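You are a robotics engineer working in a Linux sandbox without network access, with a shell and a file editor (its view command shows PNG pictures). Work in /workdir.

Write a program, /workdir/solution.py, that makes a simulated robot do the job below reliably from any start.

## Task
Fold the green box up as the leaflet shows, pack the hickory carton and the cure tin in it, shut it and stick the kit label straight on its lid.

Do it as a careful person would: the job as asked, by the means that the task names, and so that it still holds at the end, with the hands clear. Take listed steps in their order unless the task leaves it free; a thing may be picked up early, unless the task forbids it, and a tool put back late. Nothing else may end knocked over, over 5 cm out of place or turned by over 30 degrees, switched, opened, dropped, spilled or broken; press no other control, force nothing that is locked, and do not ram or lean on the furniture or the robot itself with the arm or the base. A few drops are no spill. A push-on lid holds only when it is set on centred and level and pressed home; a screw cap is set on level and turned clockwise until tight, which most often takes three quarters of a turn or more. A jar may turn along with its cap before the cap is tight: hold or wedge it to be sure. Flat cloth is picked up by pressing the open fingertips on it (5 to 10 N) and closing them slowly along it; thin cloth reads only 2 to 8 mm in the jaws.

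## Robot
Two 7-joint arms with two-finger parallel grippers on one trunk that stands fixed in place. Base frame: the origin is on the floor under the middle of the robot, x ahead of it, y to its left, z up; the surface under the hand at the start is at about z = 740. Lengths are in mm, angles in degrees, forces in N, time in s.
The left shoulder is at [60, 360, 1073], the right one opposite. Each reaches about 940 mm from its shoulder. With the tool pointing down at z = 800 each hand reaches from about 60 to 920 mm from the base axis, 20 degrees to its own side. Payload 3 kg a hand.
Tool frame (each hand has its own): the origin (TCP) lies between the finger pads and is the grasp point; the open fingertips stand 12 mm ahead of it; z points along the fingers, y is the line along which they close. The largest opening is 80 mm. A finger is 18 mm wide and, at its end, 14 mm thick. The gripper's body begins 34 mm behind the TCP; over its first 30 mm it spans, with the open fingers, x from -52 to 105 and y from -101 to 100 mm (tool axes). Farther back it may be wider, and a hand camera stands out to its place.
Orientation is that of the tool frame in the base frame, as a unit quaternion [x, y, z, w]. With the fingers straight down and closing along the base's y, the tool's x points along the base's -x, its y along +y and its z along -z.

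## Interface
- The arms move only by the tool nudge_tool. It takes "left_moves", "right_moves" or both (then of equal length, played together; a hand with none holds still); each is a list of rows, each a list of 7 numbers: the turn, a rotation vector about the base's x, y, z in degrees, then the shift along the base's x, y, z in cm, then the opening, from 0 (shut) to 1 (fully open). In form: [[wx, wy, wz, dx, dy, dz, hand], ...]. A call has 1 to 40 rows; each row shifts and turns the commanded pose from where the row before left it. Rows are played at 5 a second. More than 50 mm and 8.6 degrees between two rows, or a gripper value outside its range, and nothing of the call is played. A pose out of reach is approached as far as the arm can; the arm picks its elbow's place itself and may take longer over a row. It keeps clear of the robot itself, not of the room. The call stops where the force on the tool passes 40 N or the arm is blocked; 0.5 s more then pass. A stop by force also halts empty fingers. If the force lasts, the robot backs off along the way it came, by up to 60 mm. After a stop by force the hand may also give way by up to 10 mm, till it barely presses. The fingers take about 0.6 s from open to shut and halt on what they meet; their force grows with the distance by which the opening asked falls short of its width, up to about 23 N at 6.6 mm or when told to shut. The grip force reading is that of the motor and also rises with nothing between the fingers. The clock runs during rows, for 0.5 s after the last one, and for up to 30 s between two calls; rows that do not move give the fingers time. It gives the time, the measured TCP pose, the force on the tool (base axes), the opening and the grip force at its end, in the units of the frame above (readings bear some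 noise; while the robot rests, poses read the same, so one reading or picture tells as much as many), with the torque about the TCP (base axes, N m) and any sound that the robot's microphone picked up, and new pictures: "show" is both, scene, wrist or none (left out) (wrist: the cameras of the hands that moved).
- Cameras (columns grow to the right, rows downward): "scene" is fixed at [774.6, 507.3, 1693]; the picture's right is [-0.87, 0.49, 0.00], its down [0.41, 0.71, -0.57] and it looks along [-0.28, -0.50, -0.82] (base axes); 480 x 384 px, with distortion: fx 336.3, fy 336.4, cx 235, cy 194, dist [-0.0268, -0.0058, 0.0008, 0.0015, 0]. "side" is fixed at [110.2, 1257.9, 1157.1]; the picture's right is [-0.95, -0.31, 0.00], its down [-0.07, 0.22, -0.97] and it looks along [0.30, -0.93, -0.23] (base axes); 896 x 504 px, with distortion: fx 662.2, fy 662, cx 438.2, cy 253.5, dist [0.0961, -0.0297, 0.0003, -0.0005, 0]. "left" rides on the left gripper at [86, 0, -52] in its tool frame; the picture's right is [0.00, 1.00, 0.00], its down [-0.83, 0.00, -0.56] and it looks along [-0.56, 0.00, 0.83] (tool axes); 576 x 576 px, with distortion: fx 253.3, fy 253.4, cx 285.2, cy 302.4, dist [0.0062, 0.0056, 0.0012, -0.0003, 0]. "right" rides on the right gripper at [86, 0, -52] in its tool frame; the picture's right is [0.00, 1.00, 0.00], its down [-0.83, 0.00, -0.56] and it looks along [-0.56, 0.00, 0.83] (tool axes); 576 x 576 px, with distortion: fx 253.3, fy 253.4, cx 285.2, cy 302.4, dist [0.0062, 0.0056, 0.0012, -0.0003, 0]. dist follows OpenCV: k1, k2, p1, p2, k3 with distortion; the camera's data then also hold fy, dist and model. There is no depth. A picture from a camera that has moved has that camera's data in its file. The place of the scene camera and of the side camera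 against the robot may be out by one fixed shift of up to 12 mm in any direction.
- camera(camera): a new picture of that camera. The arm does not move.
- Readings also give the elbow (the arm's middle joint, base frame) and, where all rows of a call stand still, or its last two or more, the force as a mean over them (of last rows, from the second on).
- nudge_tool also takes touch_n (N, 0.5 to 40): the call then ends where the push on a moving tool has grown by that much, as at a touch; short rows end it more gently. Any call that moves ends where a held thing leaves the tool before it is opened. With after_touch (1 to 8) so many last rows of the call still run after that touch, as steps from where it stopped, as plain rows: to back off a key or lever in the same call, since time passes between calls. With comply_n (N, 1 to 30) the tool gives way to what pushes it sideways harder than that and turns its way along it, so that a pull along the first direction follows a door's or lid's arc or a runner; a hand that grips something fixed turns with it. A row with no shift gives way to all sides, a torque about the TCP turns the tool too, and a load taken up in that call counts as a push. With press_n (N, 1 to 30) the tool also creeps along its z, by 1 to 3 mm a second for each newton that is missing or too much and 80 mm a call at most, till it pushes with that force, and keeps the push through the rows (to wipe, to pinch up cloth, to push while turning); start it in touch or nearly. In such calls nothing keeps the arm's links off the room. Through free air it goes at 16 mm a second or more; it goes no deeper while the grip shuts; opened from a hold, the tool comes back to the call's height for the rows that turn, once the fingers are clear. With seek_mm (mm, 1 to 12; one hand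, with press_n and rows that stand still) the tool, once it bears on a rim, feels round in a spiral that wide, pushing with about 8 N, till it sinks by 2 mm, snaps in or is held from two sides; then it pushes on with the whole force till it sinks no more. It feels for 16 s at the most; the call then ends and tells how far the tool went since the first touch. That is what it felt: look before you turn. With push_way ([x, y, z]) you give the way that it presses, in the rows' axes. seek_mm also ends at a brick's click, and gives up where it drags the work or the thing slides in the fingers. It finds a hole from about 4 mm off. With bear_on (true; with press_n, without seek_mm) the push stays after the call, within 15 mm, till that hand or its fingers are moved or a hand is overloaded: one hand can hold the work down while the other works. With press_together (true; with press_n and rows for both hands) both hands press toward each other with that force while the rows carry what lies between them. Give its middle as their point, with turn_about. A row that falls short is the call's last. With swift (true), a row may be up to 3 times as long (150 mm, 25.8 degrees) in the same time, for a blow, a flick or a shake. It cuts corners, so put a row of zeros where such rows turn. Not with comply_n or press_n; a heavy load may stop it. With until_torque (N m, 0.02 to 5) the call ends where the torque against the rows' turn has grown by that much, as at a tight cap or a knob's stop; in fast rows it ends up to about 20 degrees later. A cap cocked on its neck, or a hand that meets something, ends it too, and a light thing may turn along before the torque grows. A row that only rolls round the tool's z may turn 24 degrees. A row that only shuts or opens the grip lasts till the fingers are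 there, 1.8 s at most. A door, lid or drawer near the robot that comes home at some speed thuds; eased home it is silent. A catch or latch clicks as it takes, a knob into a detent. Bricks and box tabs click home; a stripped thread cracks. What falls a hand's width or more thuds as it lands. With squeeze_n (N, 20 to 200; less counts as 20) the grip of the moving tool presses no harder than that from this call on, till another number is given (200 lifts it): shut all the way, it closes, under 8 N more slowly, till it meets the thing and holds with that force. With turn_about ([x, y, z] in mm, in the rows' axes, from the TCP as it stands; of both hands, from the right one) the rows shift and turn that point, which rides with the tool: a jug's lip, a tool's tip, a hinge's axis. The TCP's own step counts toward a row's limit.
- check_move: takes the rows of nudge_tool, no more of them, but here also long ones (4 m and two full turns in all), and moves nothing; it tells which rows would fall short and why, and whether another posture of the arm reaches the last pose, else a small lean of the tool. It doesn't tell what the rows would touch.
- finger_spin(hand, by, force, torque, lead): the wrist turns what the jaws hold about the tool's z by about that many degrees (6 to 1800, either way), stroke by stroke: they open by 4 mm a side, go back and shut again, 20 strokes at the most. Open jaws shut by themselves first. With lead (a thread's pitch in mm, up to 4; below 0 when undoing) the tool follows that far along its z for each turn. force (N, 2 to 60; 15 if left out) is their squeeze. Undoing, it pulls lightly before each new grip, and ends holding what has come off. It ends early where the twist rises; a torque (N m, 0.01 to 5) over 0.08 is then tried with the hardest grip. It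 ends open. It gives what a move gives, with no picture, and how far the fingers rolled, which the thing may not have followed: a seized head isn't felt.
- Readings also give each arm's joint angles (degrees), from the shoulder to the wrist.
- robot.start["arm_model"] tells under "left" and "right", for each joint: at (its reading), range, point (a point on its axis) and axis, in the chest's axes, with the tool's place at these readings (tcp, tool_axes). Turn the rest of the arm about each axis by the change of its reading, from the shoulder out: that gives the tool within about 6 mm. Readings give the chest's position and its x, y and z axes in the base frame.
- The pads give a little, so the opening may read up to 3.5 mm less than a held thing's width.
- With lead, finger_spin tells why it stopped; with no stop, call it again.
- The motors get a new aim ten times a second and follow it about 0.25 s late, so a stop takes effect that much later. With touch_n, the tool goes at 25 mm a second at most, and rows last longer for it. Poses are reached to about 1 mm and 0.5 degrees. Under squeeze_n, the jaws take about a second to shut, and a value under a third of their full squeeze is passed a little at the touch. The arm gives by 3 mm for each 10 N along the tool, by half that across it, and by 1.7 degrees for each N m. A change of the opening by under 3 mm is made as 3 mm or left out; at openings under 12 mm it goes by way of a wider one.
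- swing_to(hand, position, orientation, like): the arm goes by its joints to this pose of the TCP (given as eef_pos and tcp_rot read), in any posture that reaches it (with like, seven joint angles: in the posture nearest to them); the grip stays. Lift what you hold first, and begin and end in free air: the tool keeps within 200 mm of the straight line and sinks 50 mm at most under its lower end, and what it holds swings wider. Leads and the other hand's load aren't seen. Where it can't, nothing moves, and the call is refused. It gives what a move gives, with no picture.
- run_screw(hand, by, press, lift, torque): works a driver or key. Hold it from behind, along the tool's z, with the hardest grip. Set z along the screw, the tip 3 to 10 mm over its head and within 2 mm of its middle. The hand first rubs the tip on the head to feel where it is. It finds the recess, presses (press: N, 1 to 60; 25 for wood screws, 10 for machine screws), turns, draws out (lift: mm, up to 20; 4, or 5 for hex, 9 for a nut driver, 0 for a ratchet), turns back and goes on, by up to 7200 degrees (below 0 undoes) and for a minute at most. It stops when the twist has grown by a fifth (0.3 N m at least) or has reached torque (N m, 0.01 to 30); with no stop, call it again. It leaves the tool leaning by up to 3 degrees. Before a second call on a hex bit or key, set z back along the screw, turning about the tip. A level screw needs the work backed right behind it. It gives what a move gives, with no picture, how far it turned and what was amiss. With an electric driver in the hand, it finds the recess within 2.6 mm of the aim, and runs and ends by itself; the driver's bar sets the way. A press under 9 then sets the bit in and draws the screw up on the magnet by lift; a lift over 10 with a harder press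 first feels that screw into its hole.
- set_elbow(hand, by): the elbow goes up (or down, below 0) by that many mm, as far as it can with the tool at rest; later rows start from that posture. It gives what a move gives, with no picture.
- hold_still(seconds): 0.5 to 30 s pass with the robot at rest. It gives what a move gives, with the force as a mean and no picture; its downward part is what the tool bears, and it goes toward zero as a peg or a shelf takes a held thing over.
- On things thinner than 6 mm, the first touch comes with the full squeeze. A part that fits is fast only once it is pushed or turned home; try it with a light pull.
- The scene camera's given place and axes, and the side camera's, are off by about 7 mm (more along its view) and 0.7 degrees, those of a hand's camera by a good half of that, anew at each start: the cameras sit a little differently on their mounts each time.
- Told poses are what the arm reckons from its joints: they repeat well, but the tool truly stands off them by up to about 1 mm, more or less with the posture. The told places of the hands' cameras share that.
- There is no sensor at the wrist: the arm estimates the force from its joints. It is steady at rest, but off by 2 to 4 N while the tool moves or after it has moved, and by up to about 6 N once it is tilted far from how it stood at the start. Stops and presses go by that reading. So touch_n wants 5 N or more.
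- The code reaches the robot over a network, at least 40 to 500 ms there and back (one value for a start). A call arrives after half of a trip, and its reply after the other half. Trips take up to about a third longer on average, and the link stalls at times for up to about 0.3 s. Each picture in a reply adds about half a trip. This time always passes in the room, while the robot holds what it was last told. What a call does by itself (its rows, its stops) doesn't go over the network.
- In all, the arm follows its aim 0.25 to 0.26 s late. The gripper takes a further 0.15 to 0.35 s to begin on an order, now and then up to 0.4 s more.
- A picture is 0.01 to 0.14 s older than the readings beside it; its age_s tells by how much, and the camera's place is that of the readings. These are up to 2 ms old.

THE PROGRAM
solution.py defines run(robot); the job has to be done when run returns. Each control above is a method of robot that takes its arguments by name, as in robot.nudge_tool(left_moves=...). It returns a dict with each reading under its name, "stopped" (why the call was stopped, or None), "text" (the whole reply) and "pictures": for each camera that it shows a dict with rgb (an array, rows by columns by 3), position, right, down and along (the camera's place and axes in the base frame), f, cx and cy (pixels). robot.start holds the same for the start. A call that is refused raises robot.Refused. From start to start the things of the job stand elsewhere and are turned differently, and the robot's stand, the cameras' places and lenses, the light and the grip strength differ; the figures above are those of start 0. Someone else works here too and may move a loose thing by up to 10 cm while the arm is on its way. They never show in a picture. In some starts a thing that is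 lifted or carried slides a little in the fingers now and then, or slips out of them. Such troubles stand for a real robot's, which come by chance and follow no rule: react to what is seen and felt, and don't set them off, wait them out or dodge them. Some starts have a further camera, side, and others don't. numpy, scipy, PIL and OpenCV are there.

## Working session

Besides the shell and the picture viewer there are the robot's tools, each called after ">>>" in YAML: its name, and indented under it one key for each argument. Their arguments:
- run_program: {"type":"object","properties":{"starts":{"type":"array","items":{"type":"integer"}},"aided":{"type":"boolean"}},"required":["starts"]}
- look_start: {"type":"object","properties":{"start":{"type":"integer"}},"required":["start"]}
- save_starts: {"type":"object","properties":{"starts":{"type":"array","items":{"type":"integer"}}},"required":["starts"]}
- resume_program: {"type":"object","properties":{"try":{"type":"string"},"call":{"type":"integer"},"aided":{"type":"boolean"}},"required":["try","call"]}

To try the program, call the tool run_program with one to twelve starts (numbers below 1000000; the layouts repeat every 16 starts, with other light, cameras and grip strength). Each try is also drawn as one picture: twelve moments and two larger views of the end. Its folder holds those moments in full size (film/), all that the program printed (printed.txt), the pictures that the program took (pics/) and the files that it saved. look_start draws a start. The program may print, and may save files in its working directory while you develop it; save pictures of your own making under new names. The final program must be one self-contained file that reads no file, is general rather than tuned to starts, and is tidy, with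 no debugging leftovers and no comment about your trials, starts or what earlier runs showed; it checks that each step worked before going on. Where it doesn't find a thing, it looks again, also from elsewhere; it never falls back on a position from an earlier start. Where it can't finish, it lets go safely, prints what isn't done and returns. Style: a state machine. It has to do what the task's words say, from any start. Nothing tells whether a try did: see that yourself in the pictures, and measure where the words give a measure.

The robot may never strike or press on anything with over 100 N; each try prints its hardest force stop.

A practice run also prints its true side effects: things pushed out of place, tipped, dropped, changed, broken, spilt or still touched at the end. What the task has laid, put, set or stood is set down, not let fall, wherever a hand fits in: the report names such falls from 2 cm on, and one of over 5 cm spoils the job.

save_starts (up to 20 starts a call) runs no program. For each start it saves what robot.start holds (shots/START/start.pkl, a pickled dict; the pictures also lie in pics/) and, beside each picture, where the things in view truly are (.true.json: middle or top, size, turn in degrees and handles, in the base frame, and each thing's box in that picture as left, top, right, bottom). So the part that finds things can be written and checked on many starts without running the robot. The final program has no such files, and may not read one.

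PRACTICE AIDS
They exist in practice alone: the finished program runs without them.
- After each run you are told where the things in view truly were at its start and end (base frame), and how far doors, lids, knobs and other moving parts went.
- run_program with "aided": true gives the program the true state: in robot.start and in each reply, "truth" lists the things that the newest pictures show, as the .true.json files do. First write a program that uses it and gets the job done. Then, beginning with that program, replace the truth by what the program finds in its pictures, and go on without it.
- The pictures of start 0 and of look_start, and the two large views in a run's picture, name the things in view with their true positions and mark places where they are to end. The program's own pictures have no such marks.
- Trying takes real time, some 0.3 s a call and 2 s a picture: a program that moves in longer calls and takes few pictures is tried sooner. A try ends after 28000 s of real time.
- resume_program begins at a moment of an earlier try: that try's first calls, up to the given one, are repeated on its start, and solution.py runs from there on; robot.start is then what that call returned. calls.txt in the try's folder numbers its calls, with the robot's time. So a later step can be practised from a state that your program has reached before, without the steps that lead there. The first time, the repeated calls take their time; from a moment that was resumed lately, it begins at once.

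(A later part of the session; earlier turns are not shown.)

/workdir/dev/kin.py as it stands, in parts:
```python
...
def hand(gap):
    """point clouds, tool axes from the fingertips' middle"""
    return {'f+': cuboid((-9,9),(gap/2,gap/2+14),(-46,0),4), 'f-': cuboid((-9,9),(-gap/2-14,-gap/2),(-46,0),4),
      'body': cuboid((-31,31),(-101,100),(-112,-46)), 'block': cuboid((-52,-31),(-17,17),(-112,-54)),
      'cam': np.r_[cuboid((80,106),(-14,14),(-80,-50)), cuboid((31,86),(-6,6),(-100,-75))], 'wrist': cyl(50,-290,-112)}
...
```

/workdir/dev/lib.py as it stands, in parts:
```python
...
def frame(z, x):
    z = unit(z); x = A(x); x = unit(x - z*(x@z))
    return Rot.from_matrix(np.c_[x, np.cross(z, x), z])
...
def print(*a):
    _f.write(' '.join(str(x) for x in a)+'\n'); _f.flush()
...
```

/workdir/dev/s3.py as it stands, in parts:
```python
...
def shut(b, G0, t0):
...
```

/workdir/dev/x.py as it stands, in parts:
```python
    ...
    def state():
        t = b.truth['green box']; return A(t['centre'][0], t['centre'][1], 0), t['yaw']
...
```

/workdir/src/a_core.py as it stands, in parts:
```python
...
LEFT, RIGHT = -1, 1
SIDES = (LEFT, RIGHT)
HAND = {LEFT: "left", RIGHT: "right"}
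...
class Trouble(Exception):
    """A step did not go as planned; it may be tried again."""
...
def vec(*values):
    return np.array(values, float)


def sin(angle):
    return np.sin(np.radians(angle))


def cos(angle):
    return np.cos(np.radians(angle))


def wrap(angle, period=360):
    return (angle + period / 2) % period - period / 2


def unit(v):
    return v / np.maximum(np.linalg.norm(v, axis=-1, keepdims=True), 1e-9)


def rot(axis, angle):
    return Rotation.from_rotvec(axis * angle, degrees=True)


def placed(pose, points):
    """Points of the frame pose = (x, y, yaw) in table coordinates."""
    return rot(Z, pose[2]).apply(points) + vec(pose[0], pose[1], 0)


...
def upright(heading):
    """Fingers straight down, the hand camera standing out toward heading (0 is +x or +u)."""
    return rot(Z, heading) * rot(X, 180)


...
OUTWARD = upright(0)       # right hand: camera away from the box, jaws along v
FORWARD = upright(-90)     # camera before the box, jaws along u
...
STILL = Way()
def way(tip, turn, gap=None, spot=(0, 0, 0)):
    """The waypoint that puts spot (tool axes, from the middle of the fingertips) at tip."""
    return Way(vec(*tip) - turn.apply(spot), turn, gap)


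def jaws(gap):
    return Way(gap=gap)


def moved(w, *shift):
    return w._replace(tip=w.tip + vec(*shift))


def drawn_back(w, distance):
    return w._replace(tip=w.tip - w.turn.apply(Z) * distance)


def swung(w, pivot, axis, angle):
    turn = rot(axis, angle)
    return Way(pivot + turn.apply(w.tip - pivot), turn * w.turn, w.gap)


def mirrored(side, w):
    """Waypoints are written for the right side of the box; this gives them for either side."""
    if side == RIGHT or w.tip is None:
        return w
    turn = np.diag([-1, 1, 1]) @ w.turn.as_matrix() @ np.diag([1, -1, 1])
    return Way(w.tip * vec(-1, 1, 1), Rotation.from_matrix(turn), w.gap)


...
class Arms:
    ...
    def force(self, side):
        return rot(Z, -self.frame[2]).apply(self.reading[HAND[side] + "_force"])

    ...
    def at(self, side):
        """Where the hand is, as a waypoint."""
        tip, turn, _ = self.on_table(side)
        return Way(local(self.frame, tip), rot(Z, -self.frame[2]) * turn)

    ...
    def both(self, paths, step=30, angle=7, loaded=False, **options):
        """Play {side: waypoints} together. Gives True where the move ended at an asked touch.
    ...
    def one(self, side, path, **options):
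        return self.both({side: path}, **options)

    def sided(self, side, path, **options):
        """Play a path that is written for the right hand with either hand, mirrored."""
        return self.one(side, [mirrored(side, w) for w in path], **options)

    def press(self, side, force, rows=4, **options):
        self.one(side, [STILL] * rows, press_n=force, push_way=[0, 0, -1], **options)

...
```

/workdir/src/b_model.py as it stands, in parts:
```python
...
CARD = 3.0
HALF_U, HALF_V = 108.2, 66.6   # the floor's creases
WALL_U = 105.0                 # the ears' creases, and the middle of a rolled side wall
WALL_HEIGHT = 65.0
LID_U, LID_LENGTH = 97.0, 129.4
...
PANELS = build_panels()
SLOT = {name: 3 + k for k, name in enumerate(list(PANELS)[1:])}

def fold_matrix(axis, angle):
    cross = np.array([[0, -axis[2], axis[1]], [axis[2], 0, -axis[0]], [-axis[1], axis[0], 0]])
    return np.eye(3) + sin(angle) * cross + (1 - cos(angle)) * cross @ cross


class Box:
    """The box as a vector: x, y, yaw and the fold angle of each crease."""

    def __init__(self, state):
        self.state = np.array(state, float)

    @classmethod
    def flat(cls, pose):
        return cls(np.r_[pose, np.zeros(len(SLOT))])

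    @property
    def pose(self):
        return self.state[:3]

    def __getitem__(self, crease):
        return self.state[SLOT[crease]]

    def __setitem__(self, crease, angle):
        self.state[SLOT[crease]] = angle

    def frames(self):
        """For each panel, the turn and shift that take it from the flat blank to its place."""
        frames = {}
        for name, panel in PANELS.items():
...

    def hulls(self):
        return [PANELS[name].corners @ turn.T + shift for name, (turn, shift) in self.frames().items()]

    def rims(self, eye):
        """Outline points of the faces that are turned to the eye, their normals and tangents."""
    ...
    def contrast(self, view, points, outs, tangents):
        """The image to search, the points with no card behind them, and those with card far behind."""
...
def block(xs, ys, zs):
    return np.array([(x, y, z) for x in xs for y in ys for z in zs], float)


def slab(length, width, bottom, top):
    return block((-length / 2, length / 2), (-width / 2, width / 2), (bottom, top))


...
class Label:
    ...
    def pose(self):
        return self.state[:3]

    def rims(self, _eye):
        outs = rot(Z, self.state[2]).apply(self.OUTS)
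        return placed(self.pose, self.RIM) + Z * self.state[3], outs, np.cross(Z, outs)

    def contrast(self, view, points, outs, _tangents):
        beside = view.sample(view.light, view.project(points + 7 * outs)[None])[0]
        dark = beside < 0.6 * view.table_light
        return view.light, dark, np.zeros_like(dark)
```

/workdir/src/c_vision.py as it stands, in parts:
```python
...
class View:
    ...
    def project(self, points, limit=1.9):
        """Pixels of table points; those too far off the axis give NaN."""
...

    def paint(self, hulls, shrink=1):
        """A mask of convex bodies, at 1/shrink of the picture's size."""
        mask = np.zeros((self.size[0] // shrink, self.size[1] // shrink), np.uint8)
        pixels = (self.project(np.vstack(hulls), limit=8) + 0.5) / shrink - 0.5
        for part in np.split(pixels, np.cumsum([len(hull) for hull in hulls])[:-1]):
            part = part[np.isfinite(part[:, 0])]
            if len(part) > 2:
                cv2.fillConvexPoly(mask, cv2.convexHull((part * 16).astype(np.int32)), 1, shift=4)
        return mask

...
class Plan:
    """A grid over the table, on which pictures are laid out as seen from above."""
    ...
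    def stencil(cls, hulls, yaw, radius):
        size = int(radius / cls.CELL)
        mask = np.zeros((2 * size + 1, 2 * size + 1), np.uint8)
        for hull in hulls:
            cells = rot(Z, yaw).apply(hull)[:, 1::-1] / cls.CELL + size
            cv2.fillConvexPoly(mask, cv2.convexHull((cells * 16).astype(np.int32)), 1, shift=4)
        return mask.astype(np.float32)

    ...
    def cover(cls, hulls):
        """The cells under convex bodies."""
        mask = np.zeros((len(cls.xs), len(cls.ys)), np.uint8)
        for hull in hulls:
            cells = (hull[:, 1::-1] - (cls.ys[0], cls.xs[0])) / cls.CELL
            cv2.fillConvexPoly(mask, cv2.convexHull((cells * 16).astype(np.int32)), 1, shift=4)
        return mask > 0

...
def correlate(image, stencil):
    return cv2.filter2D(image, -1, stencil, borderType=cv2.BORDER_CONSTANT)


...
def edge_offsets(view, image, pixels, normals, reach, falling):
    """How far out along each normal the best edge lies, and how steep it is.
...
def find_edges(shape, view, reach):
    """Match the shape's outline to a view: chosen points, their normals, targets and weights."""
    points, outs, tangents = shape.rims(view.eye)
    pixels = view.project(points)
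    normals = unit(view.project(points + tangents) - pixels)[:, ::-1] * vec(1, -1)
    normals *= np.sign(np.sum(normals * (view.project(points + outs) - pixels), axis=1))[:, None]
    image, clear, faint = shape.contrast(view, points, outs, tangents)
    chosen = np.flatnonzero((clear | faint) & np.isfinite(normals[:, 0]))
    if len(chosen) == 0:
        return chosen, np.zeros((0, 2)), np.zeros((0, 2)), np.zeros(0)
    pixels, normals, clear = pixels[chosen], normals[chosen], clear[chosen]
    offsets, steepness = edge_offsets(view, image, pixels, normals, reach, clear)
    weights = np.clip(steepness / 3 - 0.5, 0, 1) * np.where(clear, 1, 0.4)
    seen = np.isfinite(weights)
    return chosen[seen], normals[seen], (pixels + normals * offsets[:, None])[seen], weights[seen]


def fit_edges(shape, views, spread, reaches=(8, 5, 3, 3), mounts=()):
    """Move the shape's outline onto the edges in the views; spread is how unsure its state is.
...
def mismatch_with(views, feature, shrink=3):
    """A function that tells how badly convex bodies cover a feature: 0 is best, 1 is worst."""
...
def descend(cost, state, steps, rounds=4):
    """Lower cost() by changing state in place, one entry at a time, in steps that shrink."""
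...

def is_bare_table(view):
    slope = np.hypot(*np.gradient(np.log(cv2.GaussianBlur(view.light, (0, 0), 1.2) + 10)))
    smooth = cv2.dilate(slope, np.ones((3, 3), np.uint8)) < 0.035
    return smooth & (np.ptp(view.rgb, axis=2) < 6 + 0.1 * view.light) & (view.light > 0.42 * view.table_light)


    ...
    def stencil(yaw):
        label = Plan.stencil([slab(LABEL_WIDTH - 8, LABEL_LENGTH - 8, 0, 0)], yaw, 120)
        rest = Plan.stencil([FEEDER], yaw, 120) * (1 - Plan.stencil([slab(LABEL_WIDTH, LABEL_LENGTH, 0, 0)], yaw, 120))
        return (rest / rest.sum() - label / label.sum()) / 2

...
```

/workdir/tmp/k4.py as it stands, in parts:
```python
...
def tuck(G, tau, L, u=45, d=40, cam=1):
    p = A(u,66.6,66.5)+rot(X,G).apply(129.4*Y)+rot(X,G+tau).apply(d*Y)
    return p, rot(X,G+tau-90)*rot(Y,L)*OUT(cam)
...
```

```bash
cd /workdir; df -h . | tail -1; python3 - <<'E'
s=open('src/b_model.py').read()
s=s.replace('''    def hulls(self):''','''    @property
    def lid_slope(self):
        """The lid's angle over the table: 0 when flat behind the box, 180 when shut."""
        return self["back"] + self["lid"]

    def hulls(self):''')
open('src/b_model.py','w').write(s)
s=open('src/c_vision.py').read()
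s=s.replace('''def is_bare_table(view):''','''def edge_support(box, views, crease):
    """How much steeper the pictures are along a panel's outline than beside it."""
    total = 0.0
    for view in views:
        points, outs, tangents = box.rims(view.eye)
        own = RIM_OWNER == SLOT[crease]
        points, outs, tangents = points[own], outs[own], tangents[own]
        image, clear, faint = box.contrast(view, points, outs, tangents)
        pixels, normals = view.outline(points, outs, tangents)
        shows = (clear | faint) & np.isfinite(normals[:, 0])
        if shows.any():
            steepness = edge_offsets(view, image, pixels[shows], normals[shows], 1, clear[shows])[1]
            total += np.nansum(np.clip(steepness / 5, 0, 1) - 0.5)
    return total


def follow_box(box, views, worked=()):
    """Bring the box up to date from the views; the creases in worked may stand at any angle.

    Returns the share of its outline that the pictures confirm.
    """
    mismatch = mismatch_with(views, lambda view: view.green)
    spread = np.r_[10, 10, 5, np.full(len(SLOT), 5.0)]

    def cost():
        return mismatch(box.hulls())

    def scan(crease, step):
        costs = {}
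        for angle in np.arange(0, 111, step):
            box[crease] = angle
            costs[angle] = cost() - 5e-4 * edge_support(box, views, crease) * (step < 5)
        box[crease] = min(costs, key=costs.get)

    def settle():
        descend(cost, box.state, (16, 16, 6), 3)
        for crease in worked:
            scan(crease, 6)
        descend(cost, box.state, np.r_[4, 4, 2, [4.0 * (crease in LARGE_CREASES) for crease in SLOT]], 2)
        fit_edges(box, views, spread, (6, 4))
        for crease in worked:
            if crease not in LARGE_CREASES:
                scan(crease, 3)
        return fit_edges(box, views, spread, (4, 3, 3))

    expected = box.state.copy()
    agreement = settle()
    if agreement < 0.6:
        near = box.state.copy()
        box.state[:] = expected
        costs = {}
        for offset in block(range(-120, 121, 40), range(-120, 121, 40), range(-45, 46, 15)):
            box.state[:3] = expected[:3] + offset
            costs[tuple(box.pose)] = cost()
        box.state[:3] = min(costs, key=costs.get)
        wider = settle()
        if wider > agreement:
            return wider
        box.state[:] = near
    return agreement


def is_bare_table(view):''')
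s=s.replace('''    pixels = view.project(points)
    normals = unit(view.project(points + tangents) - pixels)[:, ::-1] * vec(1, -1)
    normals *= np.sign(np.sum(normals * (view.project(points + outs) - pixels), axis=1))[:, None]
''','''    pixels, normals = view.outline(points, outs, tangents)
''')
s=s.replace('''    def paint(self''','''    def outline(self, points, outs, tangents):
        """Pixels of outline points, and the outline's outward normals in the picture."""
        pixels = self.project(points)
        normals = unit(self.project(points + tangents) - pixels)[:, ::-1] * vec(1, -1)
        return pixels, normals * np.sign(np.sum(normals * (self.project(points + outs) - pixels), axis=1))[:, None]

    def paint(self''')
open('src/c_vision.py','w').write(s)
s=open('src/b_model.py').read()
s=s.replace('''

def fold_matrix''','''RIM_OWNER = np.concatenate([np.full(len(panel.rim), SLOT.get(name, 0)) for name, panel in PANELS.items()])
LARGE_CREASES = ["front", "back", "lid", "tuck", ("outer", LEFT), ("outer", RIGHT)]


def fold_matrix''')
open('src/b_model.py','w').write(s)
E
cat > src/d_plan.py <<'E'


# ---------------------------------------------------------------- where things go

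SHOULDER = {side: vec(60, -360 * side) for side in SIDES}
WORK_YAW = -90.0                       # the front wall faces the robot
WORK_Y = {LEFT: 120.0, RIGHT: 205.0}   # where the box stands while a hand works beside that side
SHUT_Y = 50.0
MIDDLE = vec(0, 60, 0)                 # of the flat blank


def in_reach(side, points):
    """Whether the hand gets to these points with its fingers down."""
    distance = np.linalg.norm(points[..., :2] - SHOULDER[side], axis=-1)
    return (distance > 310) & (distance < 785)


def hand_footprint(heading):
    """Points round the hand's body and camera, seen from above, from the middle of the fingertips."""
    points = [(x, y, 0) for x in (-31, 31) for y in (-100, -50, 0, 50, 100)] + [(-52, 0, 0), (70, 0, 0), (106, 0, 0)]
    return upright(heading).apply(points)


def finger_extent(turn, normal):
    """How far the shut fingers stand out from their middle along a level direction."""
    return 9 * np.abs(normal @ turn.apply(X)) + 14 * np.abs(normal @ turn.apply(Y))


def slide_path(start, goal, turn_x):
    """Poses of the flat blank: over to where it can turn freely, round, and on to its goal."""
    turn = wrap(goal[2] - start[2])
    first, last = placed(start, MIDDLE), placed(goal, MIDDLE)
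    pivot = vec(min(last[0], turn_x), last[1], 0) if abs(turn) > 45 else last
    keys = np.array([first + Z * start[2], pivot + Z * start[2], pivot + Z * (start[2] + turn),
                     last + Z * (start[2] + turn)])
    path = [keys[0]]
    for old, new in zip(keys, keys[1:]):
        count = int(np.ceil(np.linalg.norm((new - old) / (20, 20, 5))))
        path += list(np.linspace(old, new, count + 1)[1:])
    return [pose - rot(Z, pose[2]).apply(MIDDLE) for pose in path]


def notch(kind, side):
    """An inner corner of the blank's outline: a point and an outward normal for each of its edges."""
    edges = {"front": (((167, -80, 0), X), ((180, -66, 0), -Y)),
             "back": (((167, 80, 0), X), ((180, 66, 0), Y)),
             "tuck": (((95, 280, 0), X), ((97, 254.7, 0), vec(0.332, 0.943, 0)))}[kind]
    return [(vec(*point) * (side, 1, 1), normal * (side, 1, 1)) for point, normal in edges]


def in_notch(edges, pose, turn, play):
    """Where the shut fingers stand in a notch of the blank, play away from both edges."""
    normals = rot(Z, pose[2]).apply([normal for _, normal in edges])
    levels = np.sum(normals * placed(pose, np.array([point for point, _ in edges])), axis=1)
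    return np.r_[np.linalg.solve(normals[:, :2], levels + finger_extent(turn, normals) + play), 0]


def best_cage(path, room):
    """Two opposite notches and the hands' turns that take the blank farthest along the path.

    Gives {side: (notch, turn)} and the poses that this cage passes.
    """
    def grip(side, edges):
        options = []
        for heading in (180, 150, 210, 120, 240, 180 + 90 * side):
            tips = np.array([in_notch(edges, pose, upright(heading), 6) for pose in path])
            clearance = room.clearance(tips[:, None] + hand_footprint(heading)).min(axis=1)
            length = int(np.cumprod(in_reach(side, tips) & (clearance > 5)).sum())
            options.append((length, heading, tips))
        return max(options, key=lambda option: option[0])

    best = (0, 0), None
    for kind in ("back", "tuck"):
        for flip in SIDES:
            pair = notch("front", flip), notch(kind, -flip)
            for notches in (dict(zip(SIDES, pair)), dict(zip(SIDES, pair[::-1]))):
                grips = {side: grip(side, notches[side]) for side in SIDES}
                across = unit(grips[LEFT][2] - grips[RIGHT][2])[:, 1]
                length = min(int(np.cumprod(across > cos(56)).sum()), *(grips[side][0] for side in SIDES))
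                merit = length, across[:length].min(initial=1)
                if merit > best[0] and length > 1:
                    best = merit, {side: (notches[side], upright(grips[side][1])) for side in SIDES}
    return best[1], path[:best[0][0]]


def work_area(path, work_x):
    """The cells that the blank, the box and the hands beside them will pass over."""
    hulls = [hull for pose in path for hull in Box.flat(pose).hulls()]
    hulls.append(block((work_x - 75, work_x + 135), (0, WORK_Y[LEFT] + 345), [0]))
    hulls.append(block((work_x - 140, work_x + 300), (0, WORK_Y[RIGHT] + 150), [0]))
    return ndimage.distance_transform_edt(~Plan.cover(hulls)) * Plan.CELL < 30


def footprint(lie, margin=0):
    return placed(lie.pose, slab(lie.size[0] + 2 * margin, lie.size[1] + 2 * margin, 0, 0))


def parking_place(lie, banned, room, edge):
    """The nearest pose at which an item is out of the way and the left hand has room; or None."""
    grid = np.stack(np.meshgrid(Plan.xs, Plan.ys, [0.0], indexing="ij"), axis=-1)[:, :, 0]
    usable = in_reach(LEFT, grid + 20 * X) & (grid[..., 0] > edge + 75) & (grid[..., 0] < edge + 480) & (grid[..., 1] > 0)
    best = np.inf, None
    for heading in (90, 135, 180, 225):
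        covered = correlate(banned.astype(np.float32), Plan.stencil([slab(*lie.size[:2], 0, 0)], heading, 80))
        spots = grid[usable & (covered < 0.5)]
        clearance = room.clearance(spots[:, None] + hand_footprint(heading)).min(axis=1)
        costs = np.linalg.norm(spots[:, :2] - lie.pose[:2], axis=1) + 10 * np.maximum(60 - clearance, 0)
        costs[clearance < 10] = np.inf
        if len(costs) and costs.min() < best[0]:
            best = costs.min(), vec(*spots[np.argmin(costs), :2], heading)
    return best[1]
E
cat > src/e_folds.py <<'E'


# ---------------------------------------------------------------- moves on the box, in its own frame

FRONT_CREASE = vec(0, -HALF_V, CARD / 2)
BACK_CREASE = vec(0, HALF_V, CARD / 2)
LID_CREASE = BACK_CREASE + Z * WALL_HEIGHT


def lean(angle, toward=0):
    """Tips the top of the tool toward a heading."""
    return rot(rot(Z, toward).apply(Y), angle)


def ray(angle):
    """The direction at an angle over the table, from +v toward -v."""
    return vec(0, cos(angle), sin(angle))


def hold_down(arms, side, spot, turn, force):
    """Pin the card to the table with the open fingertips."""
    arms.one(side, [way((*spot, 14), turn, 80)], step=45)
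    if not arms.one(side, [way((*spot, -5), turn, 80)], step=2, touch_n=5):
        raise Trouble("no card under the fingers")
    arms.press(side, force, rows=5, bear_on=True)


def pinch(arms, side, thickest=8):
    arms.one(side, [jaws(0)] * 2)
    if not 0.8 < arms.gap(side) < thickest:
        raise Trouble(f"the {HAND[side]} hand has {arms.gap(side):.1f} mm in its jaws")


def unpinch(arms, side, outward=110):
    clear = drawn_back(arms.at(side), 50)
    arms.one(side, [jaws(45)] * 3 + [clear, moved(clear, side * outward, -10, 40)])


def pinch_front_wall(arms, side, angle):
    """Take the front wall from above and stand it upright. Gives the grip, for the right hand."""
    grip = way((60, -HALF_V, 42), lean(10) * OUTWARD, 56)
    wall = -HALF_V - 42 * cos(angle) / 2
    arms.sided(side, [way((200, -80, 230), grip.turn, 56), way((60, wall - 2, 110), grip.turn),
                      way((60, wall, 42), grip.turn), grip], step=35)
    pinch(arms, side)
    return mirrored(side, grip._replace(gap=0))


def pinch_side_wall(arms, side):
    """Take a rolled side wall from above, near its front end. Gives the grip."""
    grip = way((WALL_U, -45, 48), rot(X, 30) * FORWARD, 40)
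    arms.sided(side, [way((220, -80, 220), grip.turn, 40), moved(grip, 0, -40, 77), grip])
    pinch(arms, side, 14)
    return mirrored(side, grip._replace(gap=0))


def carry_box(arms, side, grip, pose):
    """Slide the pinched box to a pose, which becomes the frame."""
    arms.one(side, [moved(grip, 0, 0, 4)], step=4)
    arms.frame = pose
    arms.one(side, [moved(grip, 0, 0, 4)], step=15, angle=4)
    arms.one(side, [grip], step=2)


def prise_front_wall(arms):
    """Push a corner of the fingers against the flat wall's edge and lift the wall by friction."""
    turn, toe, u = rot(Z, 20) * FORWARD, vec(-9, -14, 0), 30
    arms.one(RIGHT, [way((u, -75, 8), turn, 0)], step=45)
    arms.one(RIGHT, [way((u, -75, 3.5), turn)], step=4)
    arms.press(RIGHT, 6)
    table = arms.at(RIGHT).tip[2] - CARD
    arms.one(RIGHT, [way((u, -75, 10), turn), way((u, -140, 8), turn, spot=toe)])
    hold_down(arms, LEFT, (-22, 22), rot(X, -35) * FORWARD, 21)
    arms.one(RIGHT, [way((u, -138, table), turn, spot=toe), STILL], step=5)
    idle, aim = arms.force(RIGHT)[1], -126.0
    for _ in range(5):
        arms.one(RIGHT, [way((u, aim, table), turn, spot=toe), STILL], step=4, loaded=True)
        push = idle - arms.force(RIGHT)[1]
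        if push > 8:
            break
        aim += max(1.5, 0.7 * (9 - push))
    crease = (arms.at(RIGHT).tip + turn.apply(toe))[1] + WALL_HEIGHT
    arms.one(RIGHT, [way(vec(u, crease, table) + (crease - aim) * ray(180 - angle), turn, spot=toe)
                     for angle in range(3, 46, 3)], step=4, loaded=True)
    return crease


def fold_front_wall(arms, angle):
    """The left hand pins the floor; the right one bends the front wall far past upright."""
    def behind(wall, radius):
        turn = rot(X, np.interp(wall, (80, 130), (0, 22))) * FORWARD
        spot = vec(30, crease, CARD / 2) + radius * ray(180 - wall) + CARD / 2 * ray(270 - wall)
        return way(spot, turn, 0, (-9, 0, 0))

    holder = rot(X, -35) * FORWARD
    arms.both({LEFT: [way((-130, 60, 240), FORWARD, 80), way((-40, 120, 130), holder)],
               RIGHT: [way((150, -60, 240), FORWARD, 0), way((30, -90, 110), rot(Z, 20) * FORWARD)]}, step=45)
    if angle < 12:
        crease = prise_front_wall(arms)
        arms.one(RIGHT, [behind(30, 68), behind(15, 80), behind(6, 70)], step=10)
    else:
        crease = -HALF_V
        hold_down(arms, LEFT, (-22, 22), holder, 21)
        arms.one(RIGHT, [behind(45, 115), behind(6, 80)], step=20)
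    arms.one(RIGHT, [behind(8, 60)] + [behind(wall, 55) for wall in range(20, 133, 7)], step=10)
    for wall in range(138, 163, 6):
        arms.one(RIGHT, [behind(wall, 55), STILL], step=10, loaded=True)
        if np.linalg.norm(arms.force(RIGHT)) > 8:
            break
    arms.one(RIGHT, [behind(wall, 55) for wall in range(130, 55, -12)] + [behind(60, 120)], step=15)
    arms.one(LEFT, [way((-22, 40, 130), holder)], step=40)


def crease_back_wall(arms, grip):
    """The left hand pins the lid; the right one lifts the floor by the front wall, about the back crease."""
    def lifted(angle):
        return swung(swung(grip, FRONT_CREASE, X, min(0.75 * angle, 44)), BACK_CREASE, X, -angle)

    holder = lean(15, 180) * upright(180)
    arms.one(LEFT, [way((-60, 197, 110), holder, 80)], step=40)
    hold_down(arms, LEFT, (-60, 197), holder, 21)
    arms.one(RIGHT, [lifted(angle) for angle in np.linspace(0, 78, 19)[1:]], step=14, loaded=True)
    arms.one(RIGHT, [lifted(angle) for angle in range(78, 39, -6)], step=20, loaded=True)
    arms.one(LEFT, [way((-65, 197, 40), holder), way((-220, 200, 170), holder)], step=40)
    arms.one(RIGHT, [lifted(angle) for angle in range(36, -1, -6)], step=20, loaded=True)
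    unpinch(arms, RIGHT)


def fold_back_wall(arms, slope):
    """The right hand pins a side flap; the left one draws the lid over by its far edge."""
    def behind(angle):
        turn = rot(X, np.interp(angle, (45, 80), (10, 0))) * FORWARD
        overlap = np.interp(angle, (35, 90), (34, 24))
        spot = vec(-20, HALF_V, 0) + 252 * ray(angle) - overlap * (Z if angle < 90 else ray(angle))
        return way(spot, turn, 0, (9, 0, 0))

    holder = lean(12) * OUTWARD
    start = moved(behind(slope), 0, 25, 0)
    arms.both({LEFT: [way((-150, 120, 330), FORWARD, 0), moved(start, 0, -10, 75)],
               RIGHT: [way((222, 0, 130), holder, 80)]}, step=45)
    hold_down(arms, RIGHT, (222, 0), holder, 20)
    arms.one(LEFT, [start, behind(slope)], step=20)
    arms.one(LEFT, [behind(angle) for angle in np.linspace(slope, 156, 24)[1:]], step=28, loaded=True)
    arms.one(LEFT, [behind(angle) for angle in range(145, 49, -8)] + [moved(behind(49), 0, 0, 110)], step=36)
    arms.one(RIGHT, [way((230, 0, 120), holder)], step=40)


def fold_back_ear(arms, side, wall):
    """One finger goes behind the ear and takes it in, past its place."""
    def behind(ear, off=0):
        tilt = wall if off else wall + min(14, 90 - wall) * cos(ear)
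        spot = BACK_CREASE + WALL_U * X + rot(X, tilt).apply(42 * Y + rot(Y, -ear).apply((50, 0, -10 - off)))
        turn = lean(35, np.interp(ear, (30, 95), (0, -30))) * upright(np.interp(ear, (5, 95), (0, -90)))
        return way(spot, turn, 70, (0, -42, 0))

    start = behind(0, 14)
    arms.sided(side, [moved(start, 45, 0, 130), moved(start, 45, 0, 20), start], step=35)
    arms.sided(side, [behind(ear) for ear in range(10, 151, 10)], step=15, angle=8.5, loaded=True)
    arms.sided(side, [behind(ear) for ear in range(135, 78, -14)] + [moved(behind(80), 25, -15, 60)], step=20)


def fold_front_ear(arms, side):
    def before(ear, off=0):
        normal = rot(Z, ear).apply(-Y)
        spot = vec(WALL_U, -HALF_V, 42) + rot(Z, ear).apply(46 * X)
        return way(spot + normal * (CARD / 2 + finger_extent(FORWARD, normal) + off), lean(12) * FORWARD, 0)

    start = before(0, 12)
    arms.sided(side, [moved(start, 20, 0, 75), moved(start, 0, 0, 45), start], step=35)
    arms.sided(side, [before(ear) for ear in range(10, 161, 10)], step=15, loaded=True)
    arms.sided(side, [before(ear) for ear in range(144, 79, -16)] + [moved(before(80), 30, 0, 80)], step=25)


def raise_side_flap(arms, side, grip, wall_is_loose):
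    """The other hand tips the box by the front wall, so that a finger gets under the flap and creases it."""
    def under(u, v, z, tilt=40):
        return way((u, v, z), lean(tilt) * FORWARD, 80, (0, -40, 0))

    def swing(angle):
        return under(HALF_U + 118 * cos(angle), np.interp(angle, (20, 70), (-35, -5)), CARD / 2 + 118 * sin(angle),
                     np.interp(angle, (20, 90), (40, 15)))

    arms.sided(side, [under(275, -35, 130), under(275, -35, 14)], step=35)
    tipped = swung(swung(grip, FRONT_CREASE, X, 24 * wall_is_loose), HALF_V * Y, X, -24)
    arms.one(-side, [tipped], step=15)
    arms.sided(side, [under(226, -35, 14)], step=15)
    arms.one(-side, [grip], step=10)
    arms.press(-side, 10, bear_on=True)
    arms.sided(side, [swing(angle) for angle in range(14, 95, 8)], step=20, loaded=True)
    arms.sided(side, [swing(angle) for angle in range(85, 39, -9)] + [moved(swing(40), 30, 0, 70)], step=25)


def roll_side_wall(arms, side, flap):
    """Push the flap up, roll its end over the ears and down inside, and squeeze the tabs into their slots.

    Gives whether the wall felt home.
    """
    def pushing(u, z):
        return way((u, -5, z), lean(14) * FORWARD, 42, (0, 35, 0))

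    def up(angle):
        return pushing(HALF_U + 114 * cos(angle), CARD / 2 + 114 * sin(angle))

    def over(angle):
        radius = np.interp(angle, (20, 80), (42, 48))
        return pushing(104 - radius * cos(angle), 68 + radius * sin(angle))

    def astride(u, z, tilt, gap):
        return way((u, -5, z), lean(tilt) * FORWARD, gap, (0, -gap / 2, 0))

    def squeeze(z):
        arms.sided(side, [way((105.5, -5, z), FORWARD, 0)] + [STILL] * 3, step=6)

    start = up(min(flap - 14, 31))
    arms.sided(side, [pushing(240, 150), pushing(240, start.tip[2] + 5), start], step=35)
    arms.sided(side, [up(angle) for angle in range(40, 91, 10)], step=22, loaded=True)
    arms.sided(side, [over(angle) for angle in (80, 70, 60, 50, 40, 30, 20, 12)], step=10, loaded=True)
    arms.sided(side, [astride(112, 45, 10, 42), astride(112, 36, 6, 42)], step=6, loaded=True)
    arms.sided(side, [astride(111, 33, 3, 33), STILL, astride(110, 31, 0, 25), STILL], step=6, loaded=True)
    arms.sided(side, [astride(110, 30, 0, 19), STILL], step=6, loaded=True)
    squeeze(30)
    for _ in range(4):
        arms.sided(side, [astride(110, arms.at(side).tip[2], 0, arms.gap(side) + 5), STILL], step=6)
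        arms.press(side, 22, rows=8)
        squeeze(arms.at(side).tip[2])
        home = arms.gap(side) < 10.2 and arms.at(side).tip[2] < 22.6
        if home:
            break
    arms.sided(side, [jaws(28)] * 3 + [way((WALL_U, -5, 100), FORWARD), way((220, -40, 170), FORWARD)])
    return home


def on_tuck(back, slope, tuck, gap, u=0):
    """Astride the tuck flap, for given angles of the back wall, the lid over the table and the tuck."""
    spot = BACK_CREASE + u * X + WALL_HEIGHT * ray(back) + LID_LENGTH * ray(slope) + 34 * ray(slope + tuck)
    return way(spot, rot(X, max(slope + tuck, 72) - 90) * OUTWARD, gap)


def hold_by_tuck(arms, side, box, back, slope, u=0):
    """Pinch the tuck, bring the back wall and the lid to the given angles and lean on them."""
    now, goal = vec(box["back"], box.lid_slope, box["tuck"]), vec(back, slope, 0)
    start = on_tuck(*now, 64, u)
    above = drawn_back(start, 50)
    arms.sided(side, [way((220, 40, 310), OUTWARD, 64), way((u + 40, above.tip[1] - 20, 290), above.turn), above, start],
               step=35)
    pinch(arms, side)
    steps = int(np.abs(goal - now).max() / 5) + 2
    arms.sided(side, [on_tuck(*angles, 0, u) for angles in np.linspace(now, goal, steps)[1:]], step=15)
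    arms.press(side, 7, bear_on=True)


def fold_wing(arms, side, slope):
    """Hook the wing, take it round to the lid's inner face and squeeze it flat there."""
    tilt = rot(X, slope - 90)

    def hooked(wing):
        radius, finger = (46, 49) if wing < 90 else (np.interp(wing, (90, 120), (32, 44)), 35)
        spot = LID_CREASE + LID_U * X + tilt.apply(rot(Z, -wing).apply((radius, CARD / 2, 76)))
        return way(spot, tilt * lean(np.interp(wing, (60, 120), (55, 74))) * OUTWARD, 70, (0, finger, 0))

    def astride(u, gap):
        return way(LID_CREASE + LID_U * X + tilt.apply((u, -2, 76)), hooked(128).turn, gap)

    start, clear = hooked(-14), way((260, 40, 280), OUTWARD)
    arms.sided(side, [clear, moved(start, 70, 0, 50), moved(start, 40, 0, 0), start], step=35, angle=8.5)
    arms.sided(side, [hooked(wing) for wing in (0, 15, 30, 45, 60, 75, 89, 100, 114, 128)], step=12, loaded=True)
    for gap in (40, 22, 11):
        arms.sided(side, [astride(-27, gap), STILL, STILL], step=12, loaded=True)
    arms.sided(side, [astride(-27, 60), STILL, STILL, astride(20, 60), astride(80, 60)], step=12)
    arms.sided(side, [clear], step=35, angle=8.5)


def fold_tuck(arms, side):
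    """With the tuck in the jaws, lay the lid back under it until the crease is bent past square."""
    arms.sided(side, [on_tuck(90, 101 - 76 * t, 106 * t, 0) for t in np.linspace(0, 1, 21)[1:]], step=20, loaded=True)
    arms.sided(side, [on_tuck(90, 25 + 60 * t, 106 - 56 * min(1, 1.3 * t), 0) for t in np.linspace(0, 1, 9)[1:]],
               step=20, loaded=True)


def shut_lid(arms, slope, tuck):
    """The left hand bends the tuck under and steers it in behind the front wall; the right one backs the box."""
    def driving(lid, flap, tilt, gap=None):
        corner, turn = LID_CREASE + LID_LENGTH * ray(lid), rot(X, tilt) * OUTWARD
        outer = corner + CARD / 2 * ray(lid + flap - 90)
        if gap is None:
            normal = ray(lid - 90)
            gap = (corner + CARD / 2 * normal - outer - 35 * ray(lid + flap)) @ normal / (turn.apply(Y) @ normal)
        extra = 14 if lid + flap < 179 + tilt else 0
        return way(outer + (35 + extra) * ray(lid + flap), turn, gap, (0, gap / 2 + extra, 0))

    def drive(old, new, steps):
        arms.sided(LEFT, [driving(*key) for key in np.linspace(old, new, steps + 1)[1:]], step=8, loaded=True)

    def on_lid(lid, gap, tilt):
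        spot = LID_CREASE + 86 * ray(lid) + CARD / 2 * ray(lid - 90)
        return way(spot, rot(X, tilt) * OUTWARD, gap, (0, -gap / 2, 0))

    backstop = rot(Y, 20) * rot(X, -32) * upright(90)
    start = driving(slope, tuck - 15, 0, 70)
    arms.one(RIGHT, [way((330, 60, 200), upright(45), 80)], step=35)
    arms.sided(LEFT, [way((200, 20, 320), OUTWARD, 70), moved(start, 0, 0, 45), start], step=35)
    drive((slope, tuck - 15, 0, 70), (slope, tuck, 0, 70), 2)
    drive((slope, tuck, 0, 70), (88, tuck + 10, 0, 70), 5)
    drive((88, tuck + 10, 0, 70), (100, 78, 0, 70), 5)
    drive((100, 80, 0, 70), (122, 88, 12, 70), 5)
    arms.one(RIGHT, [way(spot, backstop) for spot in ((190, 105, 130), (100, 105, 70), (20, 100, 42), (20, 75, 42))])
    drive((122, 88, 12, 70), (130, 95, 15, 56), 4)
    drive((130, 95, 15), (140, 115, 20), 5)
    drive((140, 115, 20), (149, 115, 25), 3)
    drive((149, 115, 25), (157, 115, 28), 3)
    drive((157, 115, 28), (164, 110, 28), 3)
    arms.sided(LEFT, [on_lid(*key) for key in np.linspace((165, 52, 28), (167, 70, 24), 5)], step=8, loaded=True)
    arms.sided(LEFT, [on_lid(171, 70, 20), on_lid(175, 70, 16), on_lid(179, 70, 12)], step=6, loaded=True)
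    arms.one(RIGHT, [way((20, 100, 45), backstop), way((190, 105, 130), backstop), way((260, 60, 220), upright(45))])
    arms.press(LEFT, 12, rows=8)
    arms.sided(LEFT, [way((0, -75, 120), OUTWARD), way((60, -75, 200), OUTWARD)], step=20)
E
python3 - <<'E'
exec(open('/workdir/dev/off.py').read())
R0=rot(Z,20)*FORWARD
print([(s,R0.apply(vec(-9,s*14,0))) for s in (1,-1)])
print(lean(15,180).as_rotvec(degrees=True), lean(35,-30).as_rotvec(degrees=True), rot(np.cross(Z,rot(Z,-30).apply(X)),35).as_rotvec(degrees=True))
print(OUTWARD.as_matrix())
E
```

```text
/dev/vda        252G  2.2G   80G   3% /
[(1, array([-16.2,   3.7,   0. ])), (-1, array([10.1, 13.2, -0. ]))]
[ -0. -15.   0.] [17.5 30.3  0. ] [17.5 30.3 -0. ]
[[ 1.  0.  0.]
 [ 0. -1. -0.]
 [ 0.  0. -1.]]
```

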